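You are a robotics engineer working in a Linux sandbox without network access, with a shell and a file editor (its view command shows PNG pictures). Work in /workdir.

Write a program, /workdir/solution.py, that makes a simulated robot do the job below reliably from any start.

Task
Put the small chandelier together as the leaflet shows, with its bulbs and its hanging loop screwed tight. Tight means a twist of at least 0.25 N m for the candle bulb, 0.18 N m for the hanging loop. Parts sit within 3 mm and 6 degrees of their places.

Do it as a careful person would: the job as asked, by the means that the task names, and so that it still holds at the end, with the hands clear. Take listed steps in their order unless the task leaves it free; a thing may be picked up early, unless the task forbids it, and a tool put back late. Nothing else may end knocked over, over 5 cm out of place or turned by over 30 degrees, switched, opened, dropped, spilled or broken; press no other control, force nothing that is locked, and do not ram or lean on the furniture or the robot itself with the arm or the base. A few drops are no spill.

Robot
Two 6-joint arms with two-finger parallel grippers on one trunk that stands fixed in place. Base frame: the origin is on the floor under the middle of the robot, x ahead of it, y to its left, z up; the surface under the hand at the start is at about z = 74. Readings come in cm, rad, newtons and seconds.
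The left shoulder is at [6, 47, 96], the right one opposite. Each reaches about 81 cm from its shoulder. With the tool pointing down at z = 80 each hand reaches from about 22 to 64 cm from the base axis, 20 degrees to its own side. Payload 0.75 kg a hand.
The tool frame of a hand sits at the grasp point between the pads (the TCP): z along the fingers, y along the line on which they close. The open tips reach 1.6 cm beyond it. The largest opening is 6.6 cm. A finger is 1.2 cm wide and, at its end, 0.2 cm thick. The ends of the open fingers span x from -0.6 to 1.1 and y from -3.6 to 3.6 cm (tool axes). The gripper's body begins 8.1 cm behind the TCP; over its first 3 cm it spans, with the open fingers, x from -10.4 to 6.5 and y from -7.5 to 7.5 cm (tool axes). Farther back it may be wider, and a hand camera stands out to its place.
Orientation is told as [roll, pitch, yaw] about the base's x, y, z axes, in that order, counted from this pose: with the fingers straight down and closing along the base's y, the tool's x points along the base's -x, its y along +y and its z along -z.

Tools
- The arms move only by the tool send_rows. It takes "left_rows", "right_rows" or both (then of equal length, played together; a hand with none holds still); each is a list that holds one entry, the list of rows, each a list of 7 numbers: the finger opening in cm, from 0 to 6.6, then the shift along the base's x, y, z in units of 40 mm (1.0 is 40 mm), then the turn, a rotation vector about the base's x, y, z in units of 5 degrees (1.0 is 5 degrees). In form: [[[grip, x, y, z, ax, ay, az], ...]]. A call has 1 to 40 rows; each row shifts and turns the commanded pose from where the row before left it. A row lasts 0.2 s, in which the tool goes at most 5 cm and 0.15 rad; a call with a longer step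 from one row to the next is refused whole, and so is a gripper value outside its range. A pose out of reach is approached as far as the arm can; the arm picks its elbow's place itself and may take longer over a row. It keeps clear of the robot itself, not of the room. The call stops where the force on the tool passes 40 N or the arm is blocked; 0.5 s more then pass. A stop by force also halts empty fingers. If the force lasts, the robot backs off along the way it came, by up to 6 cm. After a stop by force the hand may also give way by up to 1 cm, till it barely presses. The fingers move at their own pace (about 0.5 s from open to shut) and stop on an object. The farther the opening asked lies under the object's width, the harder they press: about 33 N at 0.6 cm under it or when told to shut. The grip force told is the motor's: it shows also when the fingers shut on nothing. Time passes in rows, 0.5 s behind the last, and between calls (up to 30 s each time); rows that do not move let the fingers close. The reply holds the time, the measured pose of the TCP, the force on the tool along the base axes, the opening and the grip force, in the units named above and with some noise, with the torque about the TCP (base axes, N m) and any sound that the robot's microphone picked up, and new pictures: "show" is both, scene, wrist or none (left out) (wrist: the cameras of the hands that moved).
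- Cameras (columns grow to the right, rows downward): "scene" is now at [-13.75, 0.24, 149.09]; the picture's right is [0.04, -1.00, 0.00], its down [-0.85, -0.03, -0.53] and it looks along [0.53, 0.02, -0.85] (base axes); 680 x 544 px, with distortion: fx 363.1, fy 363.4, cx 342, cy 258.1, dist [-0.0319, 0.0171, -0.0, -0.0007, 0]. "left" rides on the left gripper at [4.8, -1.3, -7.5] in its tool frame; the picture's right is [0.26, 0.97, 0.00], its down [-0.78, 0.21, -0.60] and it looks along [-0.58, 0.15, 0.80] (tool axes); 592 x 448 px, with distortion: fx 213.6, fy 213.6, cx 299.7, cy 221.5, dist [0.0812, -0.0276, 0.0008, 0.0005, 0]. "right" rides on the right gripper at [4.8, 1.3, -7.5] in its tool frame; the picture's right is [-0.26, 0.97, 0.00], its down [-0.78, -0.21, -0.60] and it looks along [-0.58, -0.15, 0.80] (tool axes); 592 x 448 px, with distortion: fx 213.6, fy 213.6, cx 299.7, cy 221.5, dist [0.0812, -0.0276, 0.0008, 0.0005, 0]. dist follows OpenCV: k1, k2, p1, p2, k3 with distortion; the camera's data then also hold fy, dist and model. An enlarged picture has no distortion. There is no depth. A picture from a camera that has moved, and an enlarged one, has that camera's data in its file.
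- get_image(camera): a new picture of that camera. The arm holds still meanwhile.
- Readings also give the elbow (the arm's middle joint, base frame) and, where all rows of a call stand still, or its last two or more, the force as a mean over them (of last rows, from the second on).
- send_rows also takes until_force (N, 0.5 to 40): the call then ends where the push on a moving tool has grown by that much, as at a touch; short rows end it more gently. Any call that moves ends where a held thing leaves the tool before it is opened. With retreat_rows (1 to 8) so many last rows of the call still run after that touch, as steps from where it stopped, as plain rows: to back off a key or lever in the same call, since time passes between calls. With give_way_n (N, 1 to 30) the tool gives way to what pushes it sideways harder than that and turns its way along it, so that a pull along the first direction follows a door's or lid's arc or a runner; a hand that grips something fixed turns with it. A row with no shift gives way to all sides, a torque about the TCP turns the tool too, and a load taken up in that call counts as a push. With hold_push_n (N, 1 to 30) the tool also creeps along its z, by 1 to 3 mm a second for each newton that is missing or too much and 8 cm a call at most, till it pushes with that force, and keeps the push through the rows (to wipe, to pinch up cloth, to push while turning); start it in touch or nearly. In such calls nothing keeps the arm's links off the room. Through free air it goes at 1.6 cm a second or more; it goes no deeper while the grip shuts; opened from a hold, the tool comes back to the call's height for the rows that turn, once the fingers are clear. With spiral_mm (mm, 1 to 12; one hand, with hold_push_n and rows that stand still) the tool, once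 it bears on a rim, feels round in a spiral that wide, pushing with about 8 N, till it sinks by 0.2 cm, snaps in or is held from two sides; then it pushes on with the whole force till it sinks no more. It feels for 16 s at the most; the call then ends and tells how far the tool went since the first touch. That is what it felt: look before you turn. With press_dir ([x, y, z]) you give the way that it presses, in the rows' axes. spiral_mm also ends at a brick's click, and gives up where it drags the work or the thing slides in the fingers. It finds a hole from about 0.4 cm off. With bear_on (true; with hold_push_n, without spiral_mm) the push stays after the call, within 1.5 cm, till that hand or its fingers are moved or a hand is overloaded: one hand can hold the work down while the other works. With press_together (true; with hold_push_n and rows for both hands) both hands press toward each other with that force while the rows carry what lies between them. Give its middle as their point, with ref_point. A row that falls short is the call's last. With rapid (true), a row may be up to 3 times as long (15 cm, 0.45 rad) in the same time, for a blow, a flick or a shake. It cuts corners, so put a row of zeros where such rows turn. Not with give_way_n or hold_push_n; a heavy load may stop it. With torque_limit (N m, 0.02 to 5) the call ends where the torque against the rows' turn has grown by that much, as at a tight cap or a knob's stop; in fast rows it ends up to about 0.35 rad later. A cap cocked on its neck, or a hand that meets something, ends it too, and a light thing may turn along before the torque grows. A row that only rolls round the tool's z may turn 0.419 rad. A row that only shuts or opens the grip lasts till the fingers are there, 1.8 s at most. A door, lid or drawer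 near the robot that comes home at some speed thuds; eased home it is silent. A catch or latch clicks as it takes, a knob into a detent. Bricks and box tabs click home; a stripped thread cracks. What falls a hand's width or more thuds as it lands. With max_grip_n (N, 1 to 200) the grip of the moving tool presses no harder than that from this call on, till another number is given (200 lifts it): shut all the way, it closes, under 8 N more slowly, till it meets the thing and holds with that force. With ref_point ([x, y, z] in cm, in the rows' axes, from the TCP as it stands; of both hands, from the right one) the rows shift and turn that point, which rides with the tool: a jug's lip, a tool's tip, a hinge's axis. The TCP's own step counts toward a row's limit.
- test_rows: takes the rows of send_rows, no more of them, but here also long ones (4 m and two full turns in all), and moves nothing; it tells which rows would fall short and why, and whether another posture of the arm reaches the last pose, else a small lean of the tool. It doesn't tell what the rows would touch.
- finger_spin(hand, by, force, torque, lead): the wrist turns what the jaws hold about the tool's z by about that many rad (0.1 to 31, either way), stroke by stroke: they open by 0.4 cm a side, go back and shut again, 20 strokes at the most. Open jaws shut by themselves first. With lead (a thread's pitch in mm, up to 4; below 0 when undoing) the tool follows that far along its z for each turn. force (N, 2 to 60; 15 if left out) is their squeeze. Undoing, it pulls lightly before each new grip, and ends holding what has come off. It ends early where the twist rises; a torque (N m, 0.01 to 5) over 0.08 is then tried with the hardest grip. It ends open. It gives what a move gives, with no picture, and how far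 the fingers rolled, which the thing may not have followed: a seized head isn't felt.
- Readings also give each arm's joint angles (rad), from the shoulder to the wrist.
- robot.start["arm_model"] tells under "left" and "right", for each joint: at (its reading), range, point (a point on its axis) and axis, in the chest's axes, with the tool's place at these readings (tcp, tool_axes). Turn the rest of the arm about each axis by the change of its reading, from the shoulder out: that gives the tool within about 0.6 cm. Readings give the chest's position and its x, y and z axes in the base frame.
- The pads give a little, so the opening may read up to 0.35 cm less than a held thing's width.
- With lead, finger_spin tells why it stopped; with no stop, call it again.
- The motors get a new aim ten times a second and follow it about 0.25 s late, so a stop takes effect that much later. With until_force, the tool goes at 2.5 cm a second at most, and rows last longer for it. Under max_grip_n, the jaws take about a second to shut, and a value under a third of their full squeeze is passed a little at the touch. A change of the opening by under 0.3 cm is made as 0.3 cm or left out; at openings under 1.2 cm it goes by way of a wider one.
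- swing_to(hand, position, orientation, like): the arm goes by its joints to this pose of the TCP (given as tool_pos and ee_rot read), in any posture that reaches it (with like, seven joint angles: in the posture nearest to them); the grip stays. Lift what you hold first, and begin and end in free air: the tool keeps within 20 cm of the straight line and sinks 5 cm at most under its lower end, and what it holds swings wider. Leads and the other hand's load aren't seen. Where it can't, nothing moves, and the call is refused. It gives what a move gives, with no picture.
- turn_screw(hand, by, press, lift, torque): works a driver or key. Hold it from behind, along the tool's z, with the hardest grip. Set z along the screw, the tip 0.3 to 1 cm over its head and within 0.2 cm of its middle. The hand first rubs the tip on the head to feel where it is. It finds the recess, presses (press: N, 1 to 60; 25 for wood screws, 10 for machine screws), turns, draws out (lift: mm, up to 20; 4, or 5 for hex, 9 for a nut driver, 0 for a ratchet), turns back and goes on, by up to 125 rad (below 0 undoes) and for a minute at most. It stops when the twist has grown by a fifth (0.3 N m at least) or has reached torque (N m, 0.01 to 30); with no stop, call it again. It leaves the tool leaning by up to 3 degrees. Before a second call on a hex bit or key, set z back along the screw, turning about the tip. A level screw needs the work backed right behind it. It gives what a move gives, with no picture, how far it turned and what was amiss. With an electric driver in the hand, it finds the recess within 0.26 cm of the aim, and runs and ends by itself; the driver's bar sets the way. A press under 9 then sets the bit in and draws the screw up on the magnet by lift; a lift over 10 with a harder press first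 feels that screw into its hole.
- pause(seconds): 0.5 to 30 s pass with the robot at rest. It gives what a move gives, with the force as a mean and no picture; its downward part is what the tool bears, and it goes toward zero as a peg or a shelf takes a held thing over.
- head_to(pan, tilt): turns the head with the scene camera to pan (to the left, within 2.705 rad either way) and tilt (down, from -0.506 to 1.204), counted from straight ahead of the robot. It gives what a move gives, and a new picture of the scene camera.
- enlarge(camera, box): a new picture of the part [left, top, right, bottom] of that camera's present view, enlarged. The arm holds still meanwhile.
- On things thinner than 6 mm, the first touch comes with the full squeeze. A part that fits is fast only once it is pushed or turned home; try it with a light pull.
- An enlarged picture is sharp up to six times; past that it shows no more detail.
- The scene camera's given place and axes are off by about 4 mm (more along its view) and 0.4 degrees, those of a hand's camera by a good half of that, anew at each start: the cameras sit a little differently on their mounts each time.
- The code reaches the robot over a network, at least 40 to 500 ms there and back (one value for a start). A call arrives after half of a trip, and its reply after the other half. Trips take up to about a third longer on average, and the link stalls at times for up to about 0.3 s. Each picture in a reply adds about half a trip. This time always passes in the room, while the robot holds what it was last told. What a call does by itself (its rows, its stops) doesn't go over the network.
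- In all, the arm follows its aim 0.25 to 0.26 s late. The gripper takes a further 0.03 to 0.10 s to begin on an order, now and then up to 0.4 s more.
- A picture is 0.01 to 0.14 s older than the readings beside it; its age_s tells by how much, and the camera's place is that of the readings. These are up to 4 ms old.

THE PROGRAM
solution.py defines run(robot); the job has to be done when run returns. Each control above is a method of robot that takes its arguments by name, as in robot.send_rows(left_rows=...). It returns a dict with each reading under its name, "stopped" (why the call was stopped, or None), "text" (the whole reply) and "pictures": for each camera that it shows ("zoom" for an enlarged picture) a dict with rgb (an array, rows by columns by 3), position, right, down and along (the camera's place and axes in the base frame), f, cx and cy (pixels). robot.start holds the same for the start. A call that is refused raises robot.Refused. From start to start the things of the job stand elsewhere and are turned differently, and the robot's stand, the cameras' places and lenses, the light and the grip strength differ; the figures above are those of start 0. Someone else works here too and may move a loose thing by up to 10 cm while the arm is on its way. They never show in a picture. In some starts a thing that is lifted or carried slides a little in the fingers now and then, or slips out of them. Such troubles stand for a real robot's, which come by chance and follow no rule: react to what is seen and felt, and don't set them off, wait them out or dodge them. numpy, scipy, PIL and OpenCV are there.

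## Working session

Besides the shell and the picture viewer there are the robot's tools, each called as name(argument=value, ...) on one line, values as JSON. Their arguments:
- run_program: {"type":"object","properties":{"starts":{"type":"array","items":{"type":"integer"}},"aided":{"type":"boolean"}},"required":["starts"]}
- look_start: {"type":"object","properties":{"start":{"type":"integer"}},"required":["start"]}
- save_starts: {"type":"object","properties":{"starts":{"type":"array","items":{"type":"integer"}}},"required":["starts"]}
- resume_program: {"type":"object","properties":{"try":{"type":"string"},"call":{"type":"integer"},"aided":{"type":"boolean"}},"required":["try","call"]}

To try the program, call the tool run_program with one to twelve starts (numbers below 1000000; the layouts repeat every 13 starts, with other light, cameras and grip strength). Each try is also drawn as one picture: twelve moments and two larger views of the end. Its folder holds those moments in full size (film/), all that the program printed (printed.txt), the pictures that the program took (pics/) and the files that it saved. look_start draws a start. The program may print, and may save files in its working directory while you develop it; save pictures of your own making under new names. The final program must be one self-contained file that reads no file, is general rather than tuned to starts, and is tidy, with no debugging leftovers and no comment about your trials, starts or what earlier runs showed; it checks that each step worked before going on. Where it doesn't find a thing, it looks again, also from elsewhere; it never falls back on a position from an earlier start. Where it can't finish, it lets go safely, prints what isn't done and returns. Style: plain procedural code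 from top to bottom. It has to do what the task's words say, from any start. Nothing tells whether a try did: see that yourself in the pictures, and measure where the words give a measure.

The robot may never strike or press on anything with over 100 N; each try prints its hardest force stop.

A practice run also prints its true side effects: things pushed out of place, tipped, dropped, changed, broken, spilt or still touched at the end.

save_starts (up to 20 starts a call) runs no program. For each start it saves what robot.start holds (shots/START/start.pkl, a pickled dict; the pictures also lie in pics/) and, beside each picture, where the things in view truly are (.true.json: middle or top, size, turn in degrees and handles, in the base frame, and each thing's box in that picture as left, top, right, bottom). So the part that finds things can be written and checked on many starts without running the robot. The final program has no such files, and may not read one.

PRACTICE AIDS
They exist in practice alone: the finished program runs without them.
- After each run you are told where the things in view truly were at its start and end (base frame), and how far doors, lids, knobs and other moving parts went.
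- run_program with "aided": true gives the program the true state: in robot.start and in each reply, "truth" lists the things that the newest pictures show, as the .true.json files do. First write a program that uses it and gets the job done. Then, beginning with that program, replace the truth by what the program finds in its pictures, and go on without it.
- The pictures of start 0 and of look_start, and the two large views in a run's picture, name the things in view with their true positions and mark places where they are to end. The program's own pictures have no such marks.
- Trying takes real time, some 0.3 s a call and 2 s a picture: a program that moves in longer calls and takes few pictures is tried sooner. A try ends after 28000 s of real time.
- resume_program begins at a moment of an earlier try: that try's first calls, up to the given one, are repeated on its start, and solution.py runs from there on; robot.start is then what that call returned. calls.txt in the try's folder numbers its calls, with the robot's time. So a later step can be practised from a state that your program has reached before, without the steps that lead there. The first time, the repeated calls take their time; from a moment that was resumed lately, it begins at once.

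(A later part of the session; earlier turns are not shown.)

```bash
cd /workdir && cat src/c_edges.py src/e_find.py
```

```text
# ---------------------------------------------------------------- what a camera should see

def lathe_edges(s, eye, step):
    """Points, tangents and outward directions on the outline and the creases of a turned solid."""
    a, b, n = s["a"], s["b"], s["normal"]
    far, side = np.hypot(eye[0], eye[1]) + 1e-9, heading(eye)
    found = []
    for i, (r, z) in enumerate(a):
        m = n[i - 1]
        if r > 0.05:
            count = int(np.clip(2 * np.pi * r / step, 8, 120))
            t = (np.arange(count) + 0.37 * i) * 2 * np.pi / count
            sight = np.c_[far * np.cos(t) - r, np.full(count, eye[2] - z)]
            before, after = sight @ m > 0, sight @ n[i] > 0
            bulging = m[0] * n[i, 1] - m[1] * n[i, 0] > 0
            t = side + t[((before != after) & bulging) | (before & after & (m @ n[i] < 0.6))]
            c, sn, out = np.cos(t), np.sin(t), unit(m + n[i])
            found.append(np.c_[r * c, r * sn, z + 0 * t, -sn, c, 0 * t, out[0] * c, out[0] * sn, out[1] + 0 * t])
        if abs(n[i, 0]) > 1e-6 and max(r, b[i, 0]) > 0.05:
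            k = (n[i, 0] * r - n[i, 1] * (eye[2] - z)) / (n[i, 0] * far)
            count = int(min(norm(b[i] - a[i]) / step + 0.5, 40))
            if abs(k) < 1 and count:
                p = a[i] + np.outer((np.arange(count) + 0.5) / count, b[i] - a[i])
                for t in (side + np.arccos(k), side - np.arccos(k)):
                    plane = np.array([[np.cos(t), np.sin(t), 0], [0, 0, 1]])
                    rest = np.r_[unit(b[i] - a[i]) @ plane, n[i] @ plane]
                    found.append(np.c_[p @ plane, np.tile(rest, (count, 1))])
    return found


def convex_edges(s, eye, step):
    found = []
    for a, b, m, n in s["edges"]:
        before, after = (eye - a) @ m > 0, (eye - a) @ n > 0
        count = int(min(norm(b - a) / step + 0.5, 40))
        if count and (before != after or (before and m @ n < 0.6 and s["colour"] != "black")):
            p = a + np.outer((np.arange(count) + 0.5) / count, b - a)
            found.append(np.c_[p, np.tile(np.r_[unit(b - a), unit(m + n)], (count, 1))])
    return found


def first_hit(s, eye, rays):
    """For rays from the eye, in the solid's axes: the multiple of each ray at which it meets the solid."""
    with np.errstate(all="ignore"):
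        if "planes" in s:
            slope = rays @ s["planes"][:, :3].T + 1e-12
            t = -(s["planes"][:, :3] @ eye + s["planes"][:, 3]) / slope
            enter = np.where(slope < 0, t, -np.inf).max(1)
            leave = np.where(slope > 0, t, np.inf).min(1)
            return np.where((enter < leave) & (enter > 0), enter, np.inf)
        a, b, (nr, nz) = s["a"], s["b"], s["normal"].T
        level, climb = nr * a[:, 0] + nz * (a[:, 1] - eye[2]), -rays[:, 2:] * nz
        dd, de, ee = (rays[:, :2] ** 2).sum(1)[:, None], (rays[:, :2] @ eye[:2])[:, None], eye[:2] @ eye[:2]
        A, B, C = nr ** 2 * dd - climb ** 2, nr ** 2 * de - level * climb, nr ** 2 * ee - level ** 2
        root = np.sqrt(np.where(np.abs(nr) < 1e-6, 0, B * B - A * C))
        best = np.full(len(rays), np.inf)
        for t in ((-B - root) / A, (-B + root) / A):
            r, z = np.sqrt(dd * t * t + 2 * de * t + ee) - a[:, 0], eye[2] + t * rays[:, 2:] - a[:, 1]
            along = z * nr - r * nz
            on = (t > 0) & (np.abs(r * nr + z * nz) < 1e-3) & (along >= 0) & (along <= norm(b - a))
            best = np.minimum(best, np.where(on, t, np.inf).min(1))
        return best


def cast(solids, eye, rays):
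    """The nearest hit of each ray among placed solids, and which solid it is (-1 for none)."""
    best, which = np.full(len(rays), np.inf), np.full(len(rays), -1)
    ways = unit(rays)
    for k, (s, T) in enumerate(solids):
        to = apply(T, s["middle"]) - eye
        near = np.flatnonzero(to @ to - np.maximum(ways @ to, 0) ** 2 < s["radius"] ** 2)
        if len(near):
            t = first_hit(s, (eye - T[:3, 3]) @ T[:3, :3], rays[near] @ T[:3, :3])
            closer = t < best[near]
            best[near[closer]], which[near[closer]] = t[closer], k
    return best, which


def node(T, spread=None, parent=None, shape=(), **more):
    """Something with a pose in its parent's axes; spread is its uncertainty along and about its own axes."""
    return dict(T=T, spread=spread, parent=parent, shape=shape, **more)


def where(n):
    return n["T"] if n["parent"] is None else where(n["parent"]) @ n["T"]


def lineage(n):
    return [] if n is None else [n] + lineage(n["parent"])


def among(n, nodes):
    return any(n is m for m in nodes)


def solids_of(nodes):
    return [(s, T @ s["T"]) for n in nodes for T in [where(n)] for s in n["shape"]]


def spread(shift, angle, R=None):
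    """An uncertainty (cm, degrees) as a matrix root; with R it is meant along the base's axes."""
    S = np.diag(np.r_[np.ones(3) * shift, np.ones(3) * angle * DEG])
    return S if R is None else np.kron(np.eye(2), R[:3, :3].T) @ S


def project(view, points):
    p = apply(inverse(where(view["eye"])), points)
    return p[..., :2] / np.maximum(p[..., 2:], 1e-3) * view["f"] + view["c"]


def sight_lines(view, pixels):
    E = where(view["eye"])
    return E[:3, 3], np.c_[(pixels - view["c"]) / view["f"], np.ones(len(pixels))] @ E[:3, :3].T


def inside(view, pixels, margin=3):
    return ((pixels > margin) & (pixels < view["size"] - 1 - margin)).all(-1)


def in_sight(view, middle, radius):
    p = apply(inverse(where(view["eye"])), middle)
    low, high = -view["c"] / view["f"], (view["size"] - view["c"]) / view["f"]
    return np.all(p[:2] - low * p[2] > -radius * np.hypot(1, low)) and np.all(p[:2] - high * p[2] < radius * np.hypot(1, high))


def expected_edges(view, thing, solids, spacing=5.0):
    """Points and tangents, in the thing's axes, of its edges that are neither hidden nor black on black."""
    eye, W = where(view["eye"])[:3, 3], where(thing)
    found, black = [np.zeros((0, 9))], []
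    for s in thing["shape"]:
        T = W @ s["T"]
        if s["drawn"] and in_sight(view, apply(T, s["middle"]), s["radius"]):
            local = (eye - T[:3, 3]) @ T[:3, :3]
            step = spacing * norm(local - s["middle"]) / view["f"]
            for e in (convex_edges if "planes" in s else lathe_edges)(s, local, step):
                found.append((e.reshape(-1, 3) @ T[:3, :3].T).reshape(-1, 9) + np.r_[T[:3, 3], np.zeros(6)])
                black += [s["colour"] == "black"] * len(e)
    e = np.vstack(found)
    shown = inside(view, project(view, e[:, :3]))
    e, black = e[shown], np.array(black, bool)[shown]
    if not len(e):
        return e[:, :3], e[:, 3:6]
    solids = solids + solids_of(view.get("own", []))
    depth, behind = cast(solids, eye, e[:, :3] + 0.03 * e[:, 6:] - eye)
    e = e[(depth > 1) & ~(black & np.array([s["colour"] == "black" for s, _ in solids] + [False])[behind])]
    return apply(inverse(W), e[:, :3]), e[:, 3:6] @ W[:3, :3]


def edge_pixels(view, thing, points, tangents):
    W = where(thing)
    u = project(view, apply(W, points))
    along = unit(project(view, apply(W, points + 0.01 * tangents)) - u)
    return u, np.c_[-along[:, 1], along[:, 0]]


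def pixel_slopes(view, thing, points, free):
    """How the pixels of the thing's points move with each free node's pose, in units of its spread."""
    E, X = where(view["eye"]), apply(where(thing), points)
    p = apply(inverse(E), X)
    g = (E[:3, :2].T - (p[:, :2] / p[:, 2:])[:, :, None] * E[:3, 2]) * (view["f"] / p[:, 2])[:, None, None]
    J = np.zeros((len(X), 2, 6 * len(free)))
    for k, n in enumerate(free):
        sign = among(n, lineage(thing)) - among(n, lineage(view["eye"]))
        if sign:
            N = where(n)
            lever = np.cross((X - N[:3, 3])[:, None], g)
            J[:, :, 6 * k:6 * k + 6] = sign * np.concatenate([g @ N[:3, :3], lever @ N[:3, :3]], 2) @ n["spread"]
    return J


# ---------------------------------------------------------------- fitting shapes to pictures

def make_view(picture, eye):
    rgb, f, c = np.asarray(picture["rgb"], np.uint8), picture["f"], np.array([picture["cx"], picture["cy"]])
    if picture.get("dist") is not None:
        K = np.array([[f, 0, c[0]], [0, picture.get("fy", f), c[1]], [0, 0, 1]])
        plain = np.array([[f, 0, c[0]], [0, f, c[1]], [0, 0, 1]])
        maps = cv2.initUndistortRectifyMap(K, np.array(picture["dist"], float), None, plain, rgb.shape[1::-1], cv2.CV_32F)
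        filled = cv2.remap(np.ones(rgb.shape[:2], np.uint8), *maps, cv2.INTER_NEAREST)
        cut = next((k for k in range(1, 60) if filled[k:-k, k:-k].all()), 60)
        rgb = cv2.remap(rgb, *maps, cv2.INTER_CUBIC, borderMode=cv2.BORDER_REPLICATE)[cut:-cut, cut:-cut]
        c = c - cut
    r, g, b = np.moveaxis(np.sqrt(rgb.astype(np.float32) + 25) * 24, 2, 0)
    tones = np.dstack([(r + g + b) / 3, 1.3 * (b - (r + g) / 2), r - g])
    return dict(rgb=rgb, tones=cv2.GaussianBlur(tones, (0, 0), 0.8), f=f, c=c, size=np.array(rgb.shape[1::-1]),
                eye=eye, fields={})


def edge_field(view, scale):
    """Edge directions at a scale in pixels, as complex numbers of twice their angle and of size up to 1."""
    if scale not in view["fields"]:
        shrink = max(1, scale // 2)
        small = cv2.resize(view["tones"], None, fx=1 / shrink, fy=1 / shrink, interpolation=cv2.INTER_AREA)
        small = cv2.GaussianBlur(small, (0, 0), 0.7)
        gx, gy = cv2.Scharr(small, -1, 1, 0) / 32, cv2.Scharr(small, -1, 0, 1) / 32
        xx, xy, yy = (gx * gx).sum(2), (gx * gy).sum(2), (gy * gy).sum(2)
        field = np.dstack([xx - yy, 2 * xy]) / (xx + yy + 25)[..., None]
        field = cv2.GaussianBlur(field, (0, 0), 0.6 * scale / shrink)
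        view["fields"][scale] = (np.pad(field[..., 0] + 1j * field[..., 1], 1), shrink)
    return view["fields"][scale]


def edge_match(view, scale, pixels, normals):
    field, shrink = edge_field(view, scale)
    x = np.clip((pixels[..., 0] + 0.5) / shrink + 1, 0, field.shape[1] - 1).astype(int)
    y = np.clip((pixels[..., 1] + 0.5) / shrink + 1, 0, field.shape[0] - 1).astype(int)
    return (field[y, x] * ((normals[:, 0] - 1j * normals[:, 1]) ** 2).astype(np.complex64)).real


def search(moving, views, things, hiding, samples=2500):
    """Move one node, within its spread, to where the things' edges match the pictures best."""
    rng = np.random.default_rng(0)
    solids, sets = solids_of(hiding), []
    for view in views:
        for thing in things:
            if among(moving, lineage(thing)) != among(moving, lineage(view["eye"])):
                points, tangents = expected_edges(view, thing, solids)
                if len(points):
                    sets.append((view, thing, points, tangents))
    if not sets:
        return
    skip = 1 + sum(len(s[2]) for s in sets) // 350
    sets = [(v, *edge_pixels(v, t, p[::skip], d[::skip]), pixel_slopes(v, t, p[::skip], [moving])) for v, t, p, d in sets]
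    slopes = np.vstack([s[3].reshape(-1, 6) for s in sets])
    power, axes = np.linalg.eigh(2 * slopes.T @ slopes / len(slopes))
    reach = np.sqrt(np.maximum(power, 1e-9))
    tries = rng.normal(size=(samples, 6)) * 1.2
    scale = int(2 ** np.clip(np.round(np.log2(reach[-1] / 4 + 1e-9)), 1, 4))
    for scale in (scale, scale, max(scale // 2, 2), max(scale // 4, 2), max(scale // 8, 1)):
        score = sum(edge_match(v, scale, u + (tries @ J.reshape(-1, 6).T).reshape(len(tries), -1, 2), n).sum(1)
                    for v, u, n, J in sets) * 2 / len(slopes) - 0.002 * (tries ** 2).sum(1)
        best = tries[np.argsort(-score)[:25]]
        scatter = rng.normal(size=(samples // 2, 6)) * np.minimum(0.6, scale / reach) @ axes.T
        tries = np.vstack([best, best[rng.integers(0, 25, len(scatter))] + scatter])
    moving["T"] = moving["T"] @ nudge(moving["spread"] @ best[0])


def edge_candidates(view, pixels, normals, reach):
    """Offsets and strengths of the three best edges that cross each normal within reach pixels."""
    steps = np.arange(-reach - 2, reach + 3, dtype=float)
    line = 0
    for aside in (-1.5, 0, 1.5):
        at = (pixels + aside * normals[:, ::-1] * [1, -1])[:, None] + steps[:, None] * normals[:, None]
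        line = line + cv2.remap(view["tones"], at.astype(np.float32), None, cv2.INTER_LINEAR,
                                borderMode=cv2.BORDER_REPLICATE) / 3
    slope = norm(line[:, 2:] - line[:, :-2]) / 2
    a, b, c = slope[:, :-2], slope[:, 1:-1], slope[:, 2:]
    peak = np.where((b >= a) & (b > c) & (b > 2.0) & (b > 0.25 * slope.max(1, keepdims=True)), b, 0)
    offset = steps[2:-2] + 0.5 * (a - c) / np.minimum(a - 2 * b + c, -1e-6)
    order = np.argsort(-peak, 1)[:, :3]
    peak = np.take_along_axis(peak, order, 1)
    return np.where(peak > 0, np.take_along_axis(offset, order, 1), 1e3), peak


def fit(free, views, things, hiding, priors=None, reaches=(6, 3, 2)):
    """Refine the free nodes' poses so that the things' edges fall on those in the pictures.

    Notes on each thing how many edge points were in sight and which share of them was found.
    Returns the remaining covariance of the poses.
    """
    priors = priors or [n["T"] for n in free]
    size = 6 * len(free)
    H = np.eye(size)
    for reach in reaches:
        solids, sets = solids_of(hiding), []
        for view in views:
            for thing in things:
                points, tangents = expected_edges(view, thing, solids)
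                if len(points) > 3:
                    u, n = edge_pixels(view, thing, points, tangents)
                    depth = np.median(norm(apply(where(thing), points) - where(view["eye"])[:3, 3]))
                    blur = max(1.0, 0.02 * view["f"] / depth)
                    offset, peak = edge_candidates(view, u, n, int(np.ceil(reach * blur)))
                    sets.append((view, thing, points, n, (u * n).sum(1)[:, None] + offset, peak, blur))
        for width in (reach, 0.7 * reach, 0.5 * reach, 0.4 * reach):
            H = np.eye(size)
            pull = np.concatenate([np.zeros(0)] + [np.linalg.solve(n["spread"], gap(n["T"], P)) for n, P in zip(free, priors)])
            for thing in things:
                thing["sighted"], thing["found"] = 0, 0
            for view, thing, points, n, marks, peak, blur in sets:
                miss = (marks - (project(view, apply(where(thing), points)) * n).sum(1)[:, None]) / blur
                trust = peak / (peak + 6) / (1 + (miss / width) ** 2) ** 2
                pick = trust.argmax(1)[:, None]
                miss, trust = np.take_along_axis(miss, pick, 1)[:, 0], np.take_along_axis(trust, pick, 1)[:, 0]
                J = np.einsum("ni,nik->nk", n, pixel_slopes(view, thing, points, free)) / blur
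                weight = trust * 2 / (1 + len(points) / 80)
                H += J.T @ (J * weight[:, None])
                pull += J.T @ (weight * miss)
                thing["sighted"] += len(points)
                thing["found"] += int((np.abs(miss) < 1.2).sum())
            for n, d in zip(free, np.linalg.solve(H, pull).reshape(-1, 6)):
                n["T"] = n["T"] @ nudge(n["spread"] @ d)
    root = np.zeros((size, size))
    for k, n in enumerate(free):
        root[6 * k:6 * k + 6, 6 * k:6 * k + 6] = n["spread"]
    return root @ np.linalg.solve(H, root.T)


# ---------------------------------------------------------------- finding things on the table

TABLE_AREA = np.array([[20.0, -61.0], [88.0, 61.0]])


def mosaic(pictures, eye):
    """One view made of enlarged pictures from the same camera."""
    f = np.mean([p["f"] for p in pictures])
    spans = np.array([(np.array([[0, 0], np.shape(p["rgb"])[1::-1]]) - [p["cx"], p["cy"]]) * f / p["f"] for p in pictures])
    low = np.array([spans[:, 0, 0].min(), spans[:, 0, 1].max()]) + 2
    size = (np.array([spans[:, 1, 0].max(), spans[:, 1, 1].min()]) - 2 - low).astype(int)
    depth = np.ptp(spans[:, :, :1], axis=1) / 2 - np.abs(np.arange(size[0]) + low[0] - spans[:, :, :1].mean(1))
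    weights, rgb = np.clip(depth - depth.max(0) + 60, 0, None), 0
    for p, span, weight in zip(pictures, spans, weights / weights.sum(0)):
        M = np.c_[np.eye(2) * f / p["f"], span[0] - low]
        rgb = rgb + weight[:, None] * cv2.warpAffine(np.asarray(p["rgb"], np.uint8), M, tuple(size.tolist()), flags=cv2.INTER_CUBIC)
    return make_view(dict(rgb=rgb.round(), f=f, cx=-low[0], cy=-low[1]), eye)


def silhouettes(view, nodes, grow):
    """The mask of the pixels that the nodes cover, grown by so many pixels."""
    mask = np.zeros(view["rgb"].shape[:2], np.uint8)
    back = inverse(where(view["eye"]))
    for s, T in solids_of(nodes):
        points = apply(T, s["corners"] if "planes" in s else [(r * np.cos(t), r * np.sin(t), z) for r, z in s["a"] for t in RING])
        points = points[apply(back, points)[:, 2] > 0.5]
        if len(points) > 2:
            cv2.fillConvexPoly(mask, cv2.convexHull(project(view, points).round().astype(np.int32)), 1)
    return cv2.dilate(mask, np.ones((2 * grow + 1, 2 * grow + 1), np.uint8)) > 0


def colour_maps(view):
    """How much each pixel looks like each material, judged against the table's own colour."""
    if "colours" not in view:
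        r, g, b = np.moveaxis(cv2.GaussianBlur(view["rgb"].astype(np.float32), (0, 0), 1.0) + 8, 2, 0)
        features = np.dstack([(r + g) / 2, 2 * b / (r + g), r / g])
        yellow = (features[..., 1] < 0.75) & (features[..., 0] > 0.55 * np.percentile(features[..., 0], 90))
        light, blue, red = np.moveaxis(features / np.median(features[yellow | ~yellow.any()], 0), 2, 0)
        black = np.clip((0.55 - light) / 0.15, 0, 1)
        pale = np.clip((blue - 1.08) / 0.12, 0, 1)
        view["colours"] = dict(black=black * np.maximum(pale, np.clip((0.35 - light) / 0.1, 0, 1)), white=pale * (1 - black),
                               brown=np.clip((red - 1.03) / 0.05, 0, 1) * np.clip((0.88 - light) / 0.12, 0, 1) * (light > 0.25),
                               metal=np.maximum(pale, np.clip((0.9 - light) / 0.15, 0, 1)))
        top = cv2.morphologyEx(((blue < 1.12) & (light > 0.6)).astype(np.uint8), cv2.MORPH_OPEN, np.ones((9, 9), np.uint8))
        patches = cv2.findContours(top, cv2.RETR_EXTERNAL, cv2.CHAIN_APPROX_SIMPLE)[0]
        if patches:
            cv2.fillConvexPoly(top, cv2.convexHull(max(patches, key=cv2.contourArea)), 2)
        view["colours"] = {colour: values * (top == 2) for colour, values in view["colours"].items()}
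    return view["colours"]


def pixel_values(image, pixels):
    x, y = np.moveaxis(np.round(pixels).astype(int), -1, 0)
    within = (x >= 0) & (y >= 0) & (x < image.shape[1]) & (y < image.shape[0])
    return image[y * within, x * within] * within


def probes(kind):
    """A few points well within a kind's outline, by the colour that should show there."""
    found = {}
    for s in SHAPES[kind]:
        if s["colour"] != "wood":
            points = skin([s], 3.0 if kind == "leaflet" else 0.8)
            found.setdefault(s["colour"], []).append(points + 0.15 * (points.mean(0) - points))
    found = {colour: np.vstack(points) for colour, points in found.items()}
    if kind == "leaflet":
        found["white"] = found["white"][found["white"][:, 2] < 8]
    share = 48 / sum(len(points) for points in found.values())
    return {colour: np.random.default_rng(0).permutation(points)[:int(len(points) * share) + 1] for colour, points in found.items()}


PROBES = {kind: probes(kind) for kind in SHAPES}


def is_round(kind, T):
    return kind in ("sleeve", "collar", "cup", "bulb", "shade") and abs(T[2, 2]) > 0.99


def on_table(kind, T, wide=0.4):
    """A thing that rests on the table, free to slide and turn there."""
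    play = spread([wide, wide, 0.02], [0.2, 0.2, 0.1 if is_round(kind, T) else 25 * wide], T)
    return node(T, play, None, SHAPES[kind], kind=kind, level=True)


def guesses(view, kind, rests, covered, area, count):
    """The most likely poses for a kind of thing in the uncovered part of a view, by its colours and then its edges."""
    maps = {colour: np.where(covered, 0.3, colour_maps(view)[colour]) for colour in PROBES[kind]}
    step, turns = {"leaflet": (1.0, np.arange(-15, 16, 3)), "frame": (0.8, np.arange(0, 120, 5)),
                   "block": (0.4, np.arange(0, 180, 4))}.get(kind, (0.4, np.arange(0, 360, 15)))
    spots = np.stack(np.meshgrid(*[np.arange(a, b, step) for a, b in area.T], 0.0), -1).reshape(-1, 3)
    main = max(PROBES[kind], key=lambda colour: len(PROBES[kind][colour]))
    near = cv2.blur(np.where(covered, 0, maps[main]).astype(np.float32), (15, 15))
    spots = spots[pixel_values(near, project(view, spots + UP * apply(rests[0], PROBES[kind][main].mean(0))[2])) > 0.1]
    if not len(spots):
        return []
    turned = [pose(R=rz(a * DEG)) @ T for T in rests for a in ([0] if is_round(kind, T) else turns)]
    turned = [shifted(T, -apply(T, PROBES[kind][main].mean(0)) * [1, 1, 0]) for T in turned]
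    tint = np.array([np.hstack([pixel_values(maps[colour], project(view, spots[:, None] + apply(T, points)))
                                for colour, points in PROBES[kind].items()]).mean(1) for T in turned])
    likely = tint >= np.maximum(0.5 * tint.max(), np.sort(tint, 1)[:, -min(len(spots), 700), None])
    cells, found = np.round(spots / 10) @ [1, 100, 0], []
    for k, T in enumerate(turned):
        for cell in np.unique(cells[likely[k]]):
            group = np.flatnonzero(likely[k] & (cells == cell))
            middle = spots[group].mean(0)
            thing = on_table(kind, shifted(T, middle))
            points, tangents = expected_edges(view, thing, solids_of([thing]))
            if len(points) > 5:
                pixels = project(view, apply(T, points) + spots[group, None])
                match = edge_match(view, 2 if step < 0.5 else 4, pixels, edge_pixels(view, thing, points, tangents)[1])
                score = tint[k, group] + 2 * np.where(pixel_values(covered, pixels), 0.1, match).mean(1)
                found += [(score[i], shifted(T, spots[group[i]]), spots[group[i]]) for i in np.argsort(-score)[:30]]
    chosen = []
    for _, T, spot in sorted(found, key=lambda entry: -entry[0]):
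        if all(norm(spot - other) > 2.5 or T[:3, 2] @ U[:3, 2] < 0.5 or abs(T[2, 2] - U[2, 2]) > 0.1 for U, other in chosen):
            chosen.append((T, spot))
            if len(chosen) == count:
                break
    return [T for T, _ in chosen]


def likeness(view, thing, others):
    """From 0 to 1: how well the view's colours agree with the thing where it is unhidden, and how much of it is."""
    eye, solids, values, count = where(view["eye"])[:3, 3], solids_of(others), [], 0
    for colour, points in PROBES[thing["kind"]].items():
        points, count = apply(where(thing), points), count + len(points)
        points = points[inside(view, project(view, points)) & (cast(solids, eye, points - eye)[0] > 1)]
        values += list(pixel_values(colour_maps(view)[colour], project(view, points)))
    return (np.mean(values) if values else 0.0), len(values) / count


def find(view, kind, count, known, area=TABLE_AREA, tumbled=False):
    """Up to count things of a kind that the view shows besides the known ones."""
    covered, rated = silhouettes(view, known, 1), []
    for T in guesses(view, kind, RESTS[kind] + TUMBLED.get(kind, []) * tumbled, covered, area, 4 * count + 3):
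        thing = on_table(kind, T, 1.0 if kind == "leaflet" else 0.4)
        fit([thing], [view], [thing], known + [thing], reaches=(8, 4, 2))
        rated.append(thing)
    found = []
    while rated and len(found) < count:
        covered = silhouettes(view, known + found, 0)
        for thing in rated:
            fit([], [view], [thing], known + found + [thing], reaches=(2,))
            fresh = 1 - pixel_values(covered, project(view, apply(thing["T"], np.vstack(list(PROBES[kind].values()))))).mean()
            thing["merit"] = thing["found"] / (thing["sighted"] + 6) * likeness(view, thing, known + found)[0] ** 0.5 * min(1, 4 * fresh)
        rated.sort(key=lambda thing: thing["merit"])
        if rated[-1]["merit"] < (0.3 if kind in ("leaflet", "frame", "block") else 0.45):
            break
        found.append(rated.pop())
    return found
```

```bash
cd /workdir && cat src/f_look.py src/g_plan.py
```

```text
# ---------------------------------------------------------------- looking, and learning the arms' errors

ERROR_SPREAD = np.r_[[0.035] * 6, [0.8] * 3, [0.013] * 3, 0.25, 0.25, 0.4, [0.005] * 3]
MODEL_NOISE = np.diag(np.r_[[0.06] * 3, [0.002] * 3] ** 2)
SURVEY_JOINTS = np.array([[.45, -.05, 1.85, 0, 1.3, -.5], [.8, .1, 1.65, .5, .95, .7], [.85, .6, .85, -.1, 1.55, 1.9],
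                          [.6, .6, .8, -.35, 1.35, -1.3]])


def things_of(kind):
    return [thing for thing in THINGS if thing["kind"] == kind]


def everything():
    return THINGS + list(ARM.values())


def landmarks():
    return [thing for thing in THINGS if thing["kind"] != "leaflet"]


def middle_of(thing):
    return apply(where(thing), MIDDLES[thing["kind"]])


def enlarged(eye, middle, half):
    """An enlarged picture about a direction, given like its half width as a tangent."""
    f, centre, size = eye["lens"]
    half = size * np.clip(half * f / size[0], 1 / 12, 0.49)
    middle = np.clip(np.array(middle) * f + centre, half, size - half)
    return call("enlarge", camera=eye["name"], box=np.r_[middle - half, middle + half].round(1).tolist())["pictures"]["zoom"]


def close_view(point, radius=9.0):
    """The head's enlarged view of a point; its camera may give a little when it is fitted."""
    head = STATE["head"]
    p = apply(inverse(head["T"]), point)
    return make_view(enlarged(head, p[:2] / p[2], radius / p[2]), node(head["T"], spread(0.1, 0.08)))


def hand_view(arm):
    return make_view(call("get_image", camera=arm["hand"])["pictures"][arm["hand"]], arm["eye"])


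def overview():
    return mosaic([enlarged(STATE["head"], (x, 0), 0.36) for x in (-0.5, 0, 0.5)], STATE["head"])


def learn_errors(arm):
    """Fit the arm's joint offsets, stand and camera mount to all poses at which its camera was located."""
    def misses(z):
        trial = dict(hand=arm["hand"], error=z * ERROR_SPREAD, drift=np.zeros(6))
        mount = arm["mount"] @ nudge(trial["error"][12:])
        return np.concatenate([z / 2] + [weight @ gap(seen, mount if q is None else pose_at(trial, q) @ mount) / 2
                                         for q, seen, weight in arm["sightings"]])

    solved = least_squares(misses, arm["error"] / ERROR_SPREAD, loss="soft_l1", max_nfev=12)
    arm["error"], arm["drift"] = solved.x * ERROR_SPREAD, np.zeros(6)
    arm["eye"]["T"], arm["T"] = arm["mount"] @ nudge(arm["error"][12:]), pose_at(arm, arm["q"])


def add_sighting(arm, q, view, things, hiding):
    """Locate the view's camera by the things alone and keep that as evidence on the arm's errors."""
    eye = node(where(view["eye"]), spread(1.0, 3))
    covariance = fit([eye], [dict(view, eye=eye)], things, hiding, reaches=(3, 2))
    if sum(thing["found"] for thing in things) > max(60, 0.5 * sum(thing["sighted"] for thing in things)):
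        arm["sightings"].append((q, eye["T"], np.linalg.inv(np.linalg.cholesky(2 * covariance + MODEL_NOISE))))


def sight_fingers(arm):
    """Locate a hand's camera on its mount by the open fingertips."""
    eye = arm["eye"]
    view = make_view(enlarged(eye, (0, 0), 0.7), eye)
    search(eye, [view], [arm], [arm])
    covariance = fit([eye], [view], [arm], [arm], [arm["mount"]])
    if arm["found"] > 0.5 * arm["sighted"]:
        arm["sightings"].append((None, eye["T"], np.linalg.inv(np.linalg.cholesky(2 * covariance + MODEL_NOISE / 30))))


def family_of(thing):
    return [other for other in THINGS if among(thing, lineage(other))]


def refit(thing, views, starts):
    """Fit a thing, with all that is on it, from each of several poses and keep what the views agree with best."""
    family, rated = family_of(thing), []
    for T in [thing["T"], *starts]:
        for searching in (False, True):
            thing["T"] = T
            if thing.get("level"):
                thing["spread"] = on_table(thing["kind"], T, 0.6)["spread"]
            if searching:
                search(thing, views, family, everything(), 800)
            fit([thing], views, family, everything(), [T], (4, 2) if searching else (8, 4, 2))
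            rated.append((sum(2 * t["found"] - t["sighted"] for t in family) * (1 if len(rated) < 2 else 0.97), thing["T"]))
    thing["T"] = max(rated, key=lambda entry: entry[0])[1]
    if thing.get("level"):
        thing["spread"] = on_table(thing["kind"], thing["T"])["spread"]


def settle_pose(thing, views):
    """Of the ways in which a lying thing may rest at its place, keep the one that the views agree with best."""
    rests = [pose(R=rz(heading(thing["T"][:3, 2]) + flip)) @ T for T in RESTS[thing["kind"]] for flip in (0, np.pi)]
    refit(thing, views, [shifted(T, (middle_of(thing) - apply(T, MIDDLES[thing["kind"]])) * [1, 1, 0]) for T in rests])


def survey():
    """Find all things and calibrate the head's camera and both arms against them."""
    head = STATE["head"]
    given, head["spread"] = head["T"], spread([0.01, 0.01, 0.6], [0.4, 0.4, 0.01], head["T"])
    views, stands = [overview()], []
    for kind, count in COUNTS.items():
        THINGS.extend(find(views[0], kind, count, everything()))
        if kind in ("shade", "sleeve"):
            fit([head] + landmarks(), views, landmarks(), everything(), [given] + [t["T"] for t in landmarks()])
    for hand, arm in ARM.items():
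        for q in SURVEY_JOINTS * [-SIDE[hand], 1, 1, -SIDE[hand], 1, -SIDE[hand]]:
            drive(arm, [q])
            stand = node(arm["T"], spread(0.5, 1.5) if arm["sightings"] else spread(1.0, 3.5), None, arm["shape"], q=arm["q"], arm=arm)
            view = dict(hand_view(arm), eye=node(arm["eye"]["T"], None, stand))
            search(stand, [view], landmarks(), THINGS + [stand], 4000)
            fit([stand], [view], landmarks(), THINGS + [stand], [arm["T"]])
            before = len(arm["sightings"])
            add_sighting(arm, arm["q"], view, landmarks(), THINGS + [stand])
            if len(arm["sightings"]) > before:
                views.append(dict(view, own=[stand]))
                stands.append(stand)
                learn_errors(arm)
        sight_fingers(arm)
        drive(arm, [joints_for(hand, PARKED[hand])])
    for kind, count in COUNTS.items():
        for view in views[1:]:
            if len(things_of(kind)) < count:
                THINGS.extend(find(view, kind, count - len(things_of(kind)), THINGS + view["own"]))
    for thing in things_of("bulb") + things_of("loop"):
        settle_pose(thing, views)
    free = [head] + stands + landmarks()
    fit(free, views, landmarks(), everything(), [given] + [n["T"] for n in free[1:]], (4, 2, 2))
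    fit(things_of("leaflet"), views, things_of("leaflet"), everything())
    for arm in ARM.values():
        arm["sightings"] = [entry for entry in arm["sightings"] if entry[0] is None]
        for stand, view in zip(stands, views[1:]):
            if stand["arm"] is arm:
                add_sighting(arm, stand["q"], view, landmarks(), THINGS + [stand])
        learn_errors(arm)


# ---------------------------------------------------------------- clear ways and grasps

ROOM = np.array([(x, y, z) for x, z in ((17.5, 83), (17.5, 80), (17.5, 77), (15, 83), (12, 83), (9, 83)) for y in np.arange(-60, 61, 1.5)]
                + [(x, 67, z) for x in range(10, 95, 3) for z in range(76, 125, 3)], float)
ARM_MARGINS = np.array([0, 0.1, 0, 0.1, 0.7, 0.7, 0.7, 0.4, 1.5])
PINCH = {"frame": (6.7, 0.7, 1.91), "sleeve": (6.3, 0.4, 2.78), "collar": (0.85, 1.0, 4.77), "loop": (1.0, 0.95, 2.37),
         "cup": (1.1, 0.9, 5.56), "bulb": (4.33, 0.5, 3.29), "shade": (8.2, 0.4, 5.95), "ring": (4.71, 0.05, 0.64)}
LEANS = (0, 20, -20, 32, -32, 41, -41, -48, 55, -55, 64, -64, 75, -75, 90, -90, 106, -106, 120, -120, 133, -133, 140, -140)
STAND_OFF, LIFT = 5.5, 2.5


def surroundings(arm, skip=()):
    """Points on all that an arm must keep clear of."""
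    points = [apply(where(t), SKINS[t["kind"]]) for t in THINGS if not any(among(n, [arm, *skip]) for n in lineage(t))]
    return cKDTree(np.vstack(points + [ROOM]))


def load_of(arm):
    """Points, in the tool's axes, on what the hand holds."""
    held = [apply(inverse(arm["T"]) @ where(t), SKINS[t["kind"]]) for t in THINGS if among(arm, lineage(t))]
    return np.vstack(held + [np.zeros((0, 3))])


def distances(shape, points):
    """How far each convex solid of a shape is from the nearest point, up to a few cm."""
    found = []
    for s in shape:
        near = points[norm(points - apply(s["T"], s["middle"])) < s["radius"] + 3.5]
        found.append((apply(inverse(s["T"]), near) @ s["planes"][:, :3].T + s["planes"][:, 3]).max(1).min(initial=9.0))
    return np.array(found)


def clearance(arm, q, width, world, load=()):
    """The room to spare round the hand, the forearm and the load at joint angles q."""
    T, shape = pose_at(arm, q), arm_shape(arm["hand"], q, width)
    points = apply(inverse(T), world.data)
    points = points[(points[:, 2] < 5) & ((points[:, 2] < -12) | (points[:, 0] ** 2 + points[:, 1] ** 2 < 220))]
    above = np.array([apply(T @ s["T"], s["corners"])[:, 2].min() - TABLE for s in shape])
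    spare = (np.minimum(distances(shape, points), np.where(ARM_MARGINS, above, 0.2 + 5 * above)) - ARM_MARGINS).min()
    if len(load):
        load = apply(T, load[::1 + len(load) // 400])
        spare = min(spare, world.query(load, distance_upper_bound=3)[0].min() - 0.3, load[:, 2].min() - TABLE + 0.5)
    return spare


def travel_length(a, b):
    return np.sqrt((((a - b) * LEVERS) ** 2).sum(-1))


def raised(arm, q, height, back=0.0):
    """Joint angles for the tool so much higher, drawn toward the shoulder as far as its reach demands."""
    T, inward = pose_at(arm, q), -rz(q[0])[:, 0]
    tries = (joints_to(arm, shifted(T, height * UP + more * inward)) for more in back + np.arange(0, 16, 1.0))
    return next((q for q in tries if within_range(q)), None)


def route(arm, start, goal, width, world, load, wanted=1.6):
    """The shortest clear way between two sets of joint angles, by raised stops; None where there is none."""
    stops = [raised(arm, q, height, back) for q in (start, goal, (start + goal) / 2)
             for height in (0.5, 3, 7, 12, 17, 23) for back in (0, 7, 16)]
    stops = np.array([start, goal] + [q for q in stops if q is not None])
    ends = np.array([clearance(arm, q, width, world, load) for q in (start, goal)])

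    def is_clear(a, b):
        steps = np.linspace(a, b, int(travel_length(a, b) / 1.8) + 2)
        return all(clearance(arm, q, width, world, load) >= min(wanted, *(ends - 0.3 + 0.12 * travel_length(stops[:2], q)))
                   for q in steps[np.argsort(np.arange(len(steps)) % 5, kind="stable")])

    costs, cleared = travel_length(stops[:, None], stops[None]) + 6, set()
    for _ in range(400):
        before, way = dijkstra(costs, indices=0, return_predecessors=True)[1], [1]
        if before[1] < 0:
            break
        while way[0]:
            way.insert(0, before[way[0]])
        for i, j in zip(way, way[1:]):
            if (i, j) not in cleared and not is_clear(stops[i], stops[j]):
                costs[i, j] = 0
                if j != 1 and not is_clear(stops[j], stops[j]):
                    costs[:, j] = 0
                break
            cleared.add((i, j))
        else:
            return stops[way[1:]]
    return route(arm, start, goal, width, world, load, wanted - 0.8) if wanted > 0.5 else None


def grasp_pose(kind, lean, skew=0, higher=0.0, shallower=0.0):
    """The tool's pose in a part's axes: the jaws across its axis, the fingers leaning away from it."""
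    height, depth, _ = PINCH[kind]
    return (pose((0, 0, height + higher), rx(skew * DEG) @ ry(np.pi + lean * DEG))
            @ pose((-0.15 * abs(np.sign(lean)), 0, shallower - depth)))


def opening_for(kind, grasp):
    return min(OPEN, PINCH[kind][2] + 1.3 + 3.5 * abs(grasp[2, 1]))


def stand_off(tool, height=STAND_OFF):
    """The pose from which the open jaws come down round a part."""
    return shifted(tool, height * unit(UP - tool[:3, 1] * tool[2, 1]))


def comfort(q):
    """A penalty for a nearly straight elbow or wrist and for joints near their ends."""
    return -np.maximum(0, 1 - np.minimum(q - JOINT_LOW, JOINT_HIGH - q) / [0.2, 0.2, 0.45, 0.8, 0.45, 0.4]) ** 2 @ [.5, .5, .5, .5, .8, .5]


def best_hold(arm, kind, T, grasp, world, rise=LIFT, spins=None):
    """The best spin of a grasp for a part at T, with room to lift it by rise and to raise the open hand.

    Gives a rating of up to 1 and the spun grasp, or None.
    """
    options, opening = [], opening_for(kind, grasp)
    level = heading(T[2, :2]) if abs(T[2, 2]) < 0.99 else -heading(T[:3, 0])
    for spin in level / DEG + np.arange(0, 360, 12) if spins is None else spins:
        spun = pose(R=rz(spin * DEG)) @ grasp
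        tool, joints = T @ spun, []
        for U in (tool, shifted(tool, rise * UP), stand_off(tool)):
            joints.append(joints_to(arm, U) if tool[2, 2] < -0.1 and abs(tool[2, 1]) < 0.57 else JOINT_LOW)
            if not within_range(joints[-1], 0.03):
                break
        else:
            ease = 1 + min(comfort(q) for q in joints) - 0.5 * (1 + tool[2, 2]) - 1.5 * abs(tool[2, 1]) - abs(grasp[2, 1])
            options.append((ease + 0.1 * min(0, tool[2, 0]), spun, joints))
    best = None
    for ease, spun, joints in sorted(options, key=lambda option: -option[0]):
        if best and ease <= best[0]:
            break
        spare = 1.2
        for q in joints:
            spare = min(spare, clearance(arm, q, opening, world)) if spare > 0.1 else spare
        if spare > 0.1 and (not best or ease - (1.2 - spare) ** 2 > best[0]):
            best = (ease - (1.2 - spare) ** 2, spun)
    return best


def best_pick(arm, thing, grasp, world):
    T = where(thing)
    across_ring = (0, 180) if thing["kind"] == "loop" and T[2, 2] > 0.95 and grasp[2, 2] < -0.9 else None
    return best_hold(arm, thing["kind"], T, grasp, world, thing.get("rise", LIFT), across_ring)


def best_put(arm, kind, place, grasp, world):
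    """As best_hold, for setting a part at a place. The loop goes on from above, and rights itself on the table."""
    if kind == "loop" and place["T"][2, 2] > 0.95:
        lean = np.arctan2(grasp[2, 0], -grasp[2, 2]) / DEG
        if abs(lean) > (1 if "slot" in place else 65):
            return None
        grasp = grasp_pose(kind, np.clip(np.round(lean), -46, 40))
    return best_hold(arm, kind, place["T"], grasp, world, place.get("rise", LIFT))


def free_places(thing, avoid=()):
    """Resting poses for a part at open spots: some for each arm and some between them."""
    kind = thing["kind"]
    spots = np.array([(x, y) for x in range(26, 69, 2) for y in range(-52, 53, 2)], float)
    taken = [apply(where(t), SKINS[t["kind"]])[:, :2] for t in THINGS if t is not thing]
    size = norm(SKINS[kind] - MIDDLES[kind]).max() if kind in ("bulb", "loop") else PINCH[kind][2] / 2
    room = cKDTree(np.vstack(taken + list(avoid))).query(spots)[0] - size
    spots, room = spots[room > 2.5], np.minimum(room[room > 2.5], 9)
    reaches = np.array([norm(spots - shoulder(hand)[:2]) for hand in HANDS])
    detour, chosen = 0.03 * norm(spots - middle_of(thing)[:2]), []
    for own, other in (reaches, reaches[::-1]):
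        for awkward in (0.3 * np.maximum(np.abs(own - 42) - 6, 0), np.maximum(own - 53, 0) + 0.7 * np.maximum(other - 62, 0)):
            fresh = (spot for spot in spots[np.argsort(awkward + detour - room)] if all(norm(spot - s) > 6 for s in chosen))
            for _, spot in zip(range(2), fresh):
                chosen.append(spot)
    rests = RESTS[kind][:1] + [T for T in TUMBLED[kind] if T[2, 2] > 0.95 or (abs(T[2, 2]) < 0.1 and where(thing)[2, 2] < 0.5)]
    rests = [pose(R=rz(a)) @ T for T in rests for a in ([0] if T[2, 2] > 0.95 else np.arange(8) * np.pi / 4)]
    return [dict(T=shifted(T, np.r_[spot - apply(T, MIDDLES[kind])[:2], 0])) for spot in chosen for T in rests]


def plan_carry(thing, goals, stops, skip, holds=None):
    """The first carry of the cheapest chain of carries that takes a part to one of the goals, by way of the stops.

    The things in skip are taken to be out of the way. Gives None where there is no such chain.
    """
    kind, places = thing["kind"], [dict(T=where(thing)), *goals, *stops]
    worlds = {hand: surroundings(ARM[hand], [thing, *skip]) for hand in HANDS}
    holds = holds or [(hand, grasp_pose(kind, lean)) for hand in HANDS for lean in LEANS]
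    count, tilts = len(places), np.arccos([0.9999 * place["T"][2, 2] for place in places])[:, None] / DEG
    likely = np.abs(tilts - np.arccos([-0.9999 * grasp[2, 2] for _, grasp in holds]) / DEG) < np.where(tilts < 20, 82, 54)
    likely &= np.array([[norm((place["T"][:3, 3] - shoulder(hand))[:2]) < 80 for hand, _ in holds] for place in places])
    costs, rated = np.zeros((count + len(holds),) * 2), {}
    costs[:count, count:], costs[count:, :count] = 1.2 * likely, 1.2 * likely.T
    while goals:
        total, before = dijkstra(costs, indices=0, return_predecessors=True)
        way = [1 + int(np.argmin(total[1:1 + len(goals)]))]
        if total[way[0]] > 12:
            return None
        while way[0]:
            way.insert(0, int(before[way[0]]))
        fresh = [link for link in zip(way, way[1:]) if link not in rated]
        if not fresh:
            grasp, place, there = rated[0, way[1]][1], places[way[2]], rated[way[1], way[2]][1]
            return dict(thing=thing, arm=ARM[holds[way[1] - count][0]], cost=total[way[-1]], grasp=grasp, place=place,
                        there=there, tools=[where(thing) @ grasp, place["T"] @ there])
        i, j = fresh[0] if fresh[0][0] == 0 else fresh[-1]
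        (hand, grasp), place = holds[max(i, j) - count], places[min(i, j)]
        if min(i, j) == 0:
            hold = best_pick(ARM[hand], thing, grasp, worlds[hand])
        elif i > j:
            hold = best_put(ARM[hand], kind, place, grasp, worlds[hand])
        else:
            hold = best_hold(ARM[hand], kind, place["T"], grasp, worlds[hand])
        rated[i, j], costs[i, j] = hold, 2.2 - hold[0] if hold else 0
    return None


def plan_rough(thing, goals, skip):
    """As plan_carry, for a part that can only be had askew, off its middle or by the very tips."""
    rng, rated, kind, T = np.random.default_rng(0), [], thing["kind"], where(thing)
    widest = [150, 62 if kind == "bulb" else 15 if abs(T[2, 2]) > 0.85 else 35, 0.25 * PINCH[kind][0], 0.6]
    for hand, arm in ARM.items():
        world = surroundings(arm, [t for t in skip if t is not thing])
        for lean, skew, higher, shallower in rng.uniform([-1, -1, -1, 0], 1, (2500, 4)) * widest:
            grasp = grasp_pose(kind, lean, skew, higher, shallower)
            hold = best_hold(arm, kind, T, grasp, world, 0) if norm(T[:3, 3] - shoulder(hand)) < 86 else None
            if hold:
                rated.append((hold[0] - 0.5 * abs(higher) - 0.6 * shallower, hand, grasp))
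    holds = [entry[1:] for entry in sorted(rated, key=lambda entry: -entry[0])[:4]]
    return plan_carry(thing, goals, (), skip, holds) if holds else None


# ---------------------------------------------------------------- where the frame has to stand

TRAIL = 20.7
FOOTPRINT = np.unique(np.round(SKINS["frame"][:, :2] * 1.5) / 1.5 @ [1, 1j])


def flat(T):
    return T[0, 3] + 1j * T[1, 3], heading(T[:3, 0])


def trailed(hub, yaw, k, goal):
    """Where the frame stands (a complex number and an angle) after its socket k was drawn straight to a goal."""
    bearing = yaw + k * 120 * DEG
    move = goal - hub - ARM_LENGTH * np.exp(1j * bearing)
    bearing = np.angle(move) - 2 * np.arctan(np.tan(wrap(np.angle(move) - bearing) / 2) * np.exp(-np.abs(move) / TRAIL))
    return goal - ARM_LENGTH * np.exp(1j * bearing), bearing - k * 120 * DEG


def socket_at(hub, yaw, k):
    return hub + ARM_LENGTH * np.exp(1j * (yaw + k * 120 * DEG))


def reaches_to(spot):
    return np.abs([spot - shoulder(hand)[:2] @ [1, 1j] for hand in HANDS])


def out_of_reach(hub, yaw):
    """By how many cm a stand of the frame misses that one arm or the other gets at each screw from above."""
    screws = [hub] + [socket_at(hub, yaw, k) for k in range(3)]
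    return np.max([np.maximum(np.abs(reaches_to(spot).min(0) - 42) - 12, 23 - spot.real) for spot in screws], 0)


def ways_to_stand(frame, free_sockets):
    """Ways of one or two drags (socket, goal) to a stand within reach, with the ground they need and the parts on it."""
    rng, count = np.random.default_rng(0), 300000
    stands, sockets, goals, costs = [flat(frame["T"])], rng.choice(free_sockets, (2, count)), [], 0
    for k, used in zip(sockets, (np.arange(count) % 3 > 0, True)):
        hub, yaw = stands[-1]
        move = used * (7 * rng.normal(size=(count, 2)) @ [1, 1j] + (34 - hub) * rng.random(count))
        goals.append(socket_at(hub, yaw, k) + move)
        reach = np.maximum(reaches_to(goals[-1]), reaches_to(goals[-1] - move)).min(0)
        pushed = -(move / np.exp(1j * (yaw + k * 120 * DEG))).real
        costs += used * (1 + 0.03 * np.abs(move) + 0.15 * np.maximum(pushed - 3, 0) + 0.06 * np.maximum(reach - 55, 0)
                         + 9 * ((reach > 73) | (goals[-1].real < 22.5)))
        stands.append(trailed(hub, yaw, k, goals[-1]))
    costs += 3 * np.maximum(out_of_reach(*stands[-1]), 0) + 0.15 * np.maximum(out_of_reach(*stands[-1]), -2) + 0.08 * np.abs(stands[-1][0].imag)
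    others = [thing for thing in THINGS if not among(frame, lineage(thing))]
    grounds = [apply(where(thing), SKINS[thing["kind"]][::3])[:, :2] for thing in others]
    ways = {}
    for i in np.r_[np.argsort(costs)[:60], rng.permutation(np.flatnonzero(costs < costs.min() + 2.5))[:340]]:
        passed, drags = stands[:1], [(k[i], goal[i]) for k, goal in zip(sockets, goals)][int(i % 3 == 0):]
        for k, goal in drags:
            passed += zip(*trailed(*passed[-1], k, np.linspace(socket_at(*passed[-1], k), goal, 16)[1:]))
        hub, yaw = passed[-1]
        swept = np.concatenate([h + FOOTPRINT[::2] * np.exp(1j * a) for h, a in passed[1:]] + [hub + 7 * np.exp(1j * RING)])
        swept = np.c_[swept.real, swept.imag]
        tree = cKDTree(swept)
        in_way = [t for t, ground in zip(others, grounds) if tree.query(ground, distance_upper_bound=2)[0].min() < 1.6]
        way = (costs[i] + sum(1 if t["kind"] in PINCH else 20 for t in in_way), drags[0], swept, in_way)
        sort = (drags[0][0], np.round(drags[0][1] / 8))
        ways[sort] = min(way, ways.get(sort, way), key=lambda entry: entry[0])
    return [way[1:] for way in sorted(ways.values(), key=lambda entry: entry[0]) if way[0] < 20]


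def plan_drag(frame, k, goal, skip):
    """The arm and the tool's poses for drawing a socket to a goal; None where no hand has room and reach for it."""
    start, rated = flat(frame["T"]), []
    spots = np.linspace(socket_at(*start, k), goal, 5)
    along = unit(np.array([(goal - spots[0]).real, (goal - spots[0]).imag]))
    stands = [pose((hub.real, hub.imag, TABLE), rz(yaw)) for hub, yaw in zip(*trailed(*start, k, spots))]
    own = np.vstack([apply(inverse(frame["T"]) @ where(t), SKINS[t["kind"]]) for t in THINGS if among(frame, lineage(t))])
    own = own[(norm(own[:, :2] - SOCKETS[k][:2, 3]) > 1.2) | (own[:, 2] < SEAT)]
    for arm in ARM.values():
        still = surroundings(arm, [frame, *skip]).data
        worlds = [cKDTree(np.vstack([still, apply(T, own)])) for T in stands]
        for lean in (0, 30, -30, 45, -45, 58, -58):
            tools, ratings = [], []
            for T, world in zip(stands, worlds):
                T = pose((T @ SOCKETS[k])[:3, 3])
                spins = heading(tools[-1][:3, 1]) / DEG - 90 + np.array([0, -9, 9, -18, 18]) if tools else None
                hold = best_hold(arm, "frame", T, grasp_pose("frame", lean), world, 0, spins)
                if hold is None:
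                    break
                tools.append(T @ hold[1])
                ratings.append(hold[0] + 0.3 * abs(tools[-1][:2, 1] @ along))
            else:
                rated.append(dict(thing=frame, arm=arm, cost=-min(ratings), grasp=inverse(frame["T"]) @ tools[0], tools=tools,
                                  place=dict(T=stands[-1])))
    return min(rated, key=lambda move: move["cost"], default=None)
```

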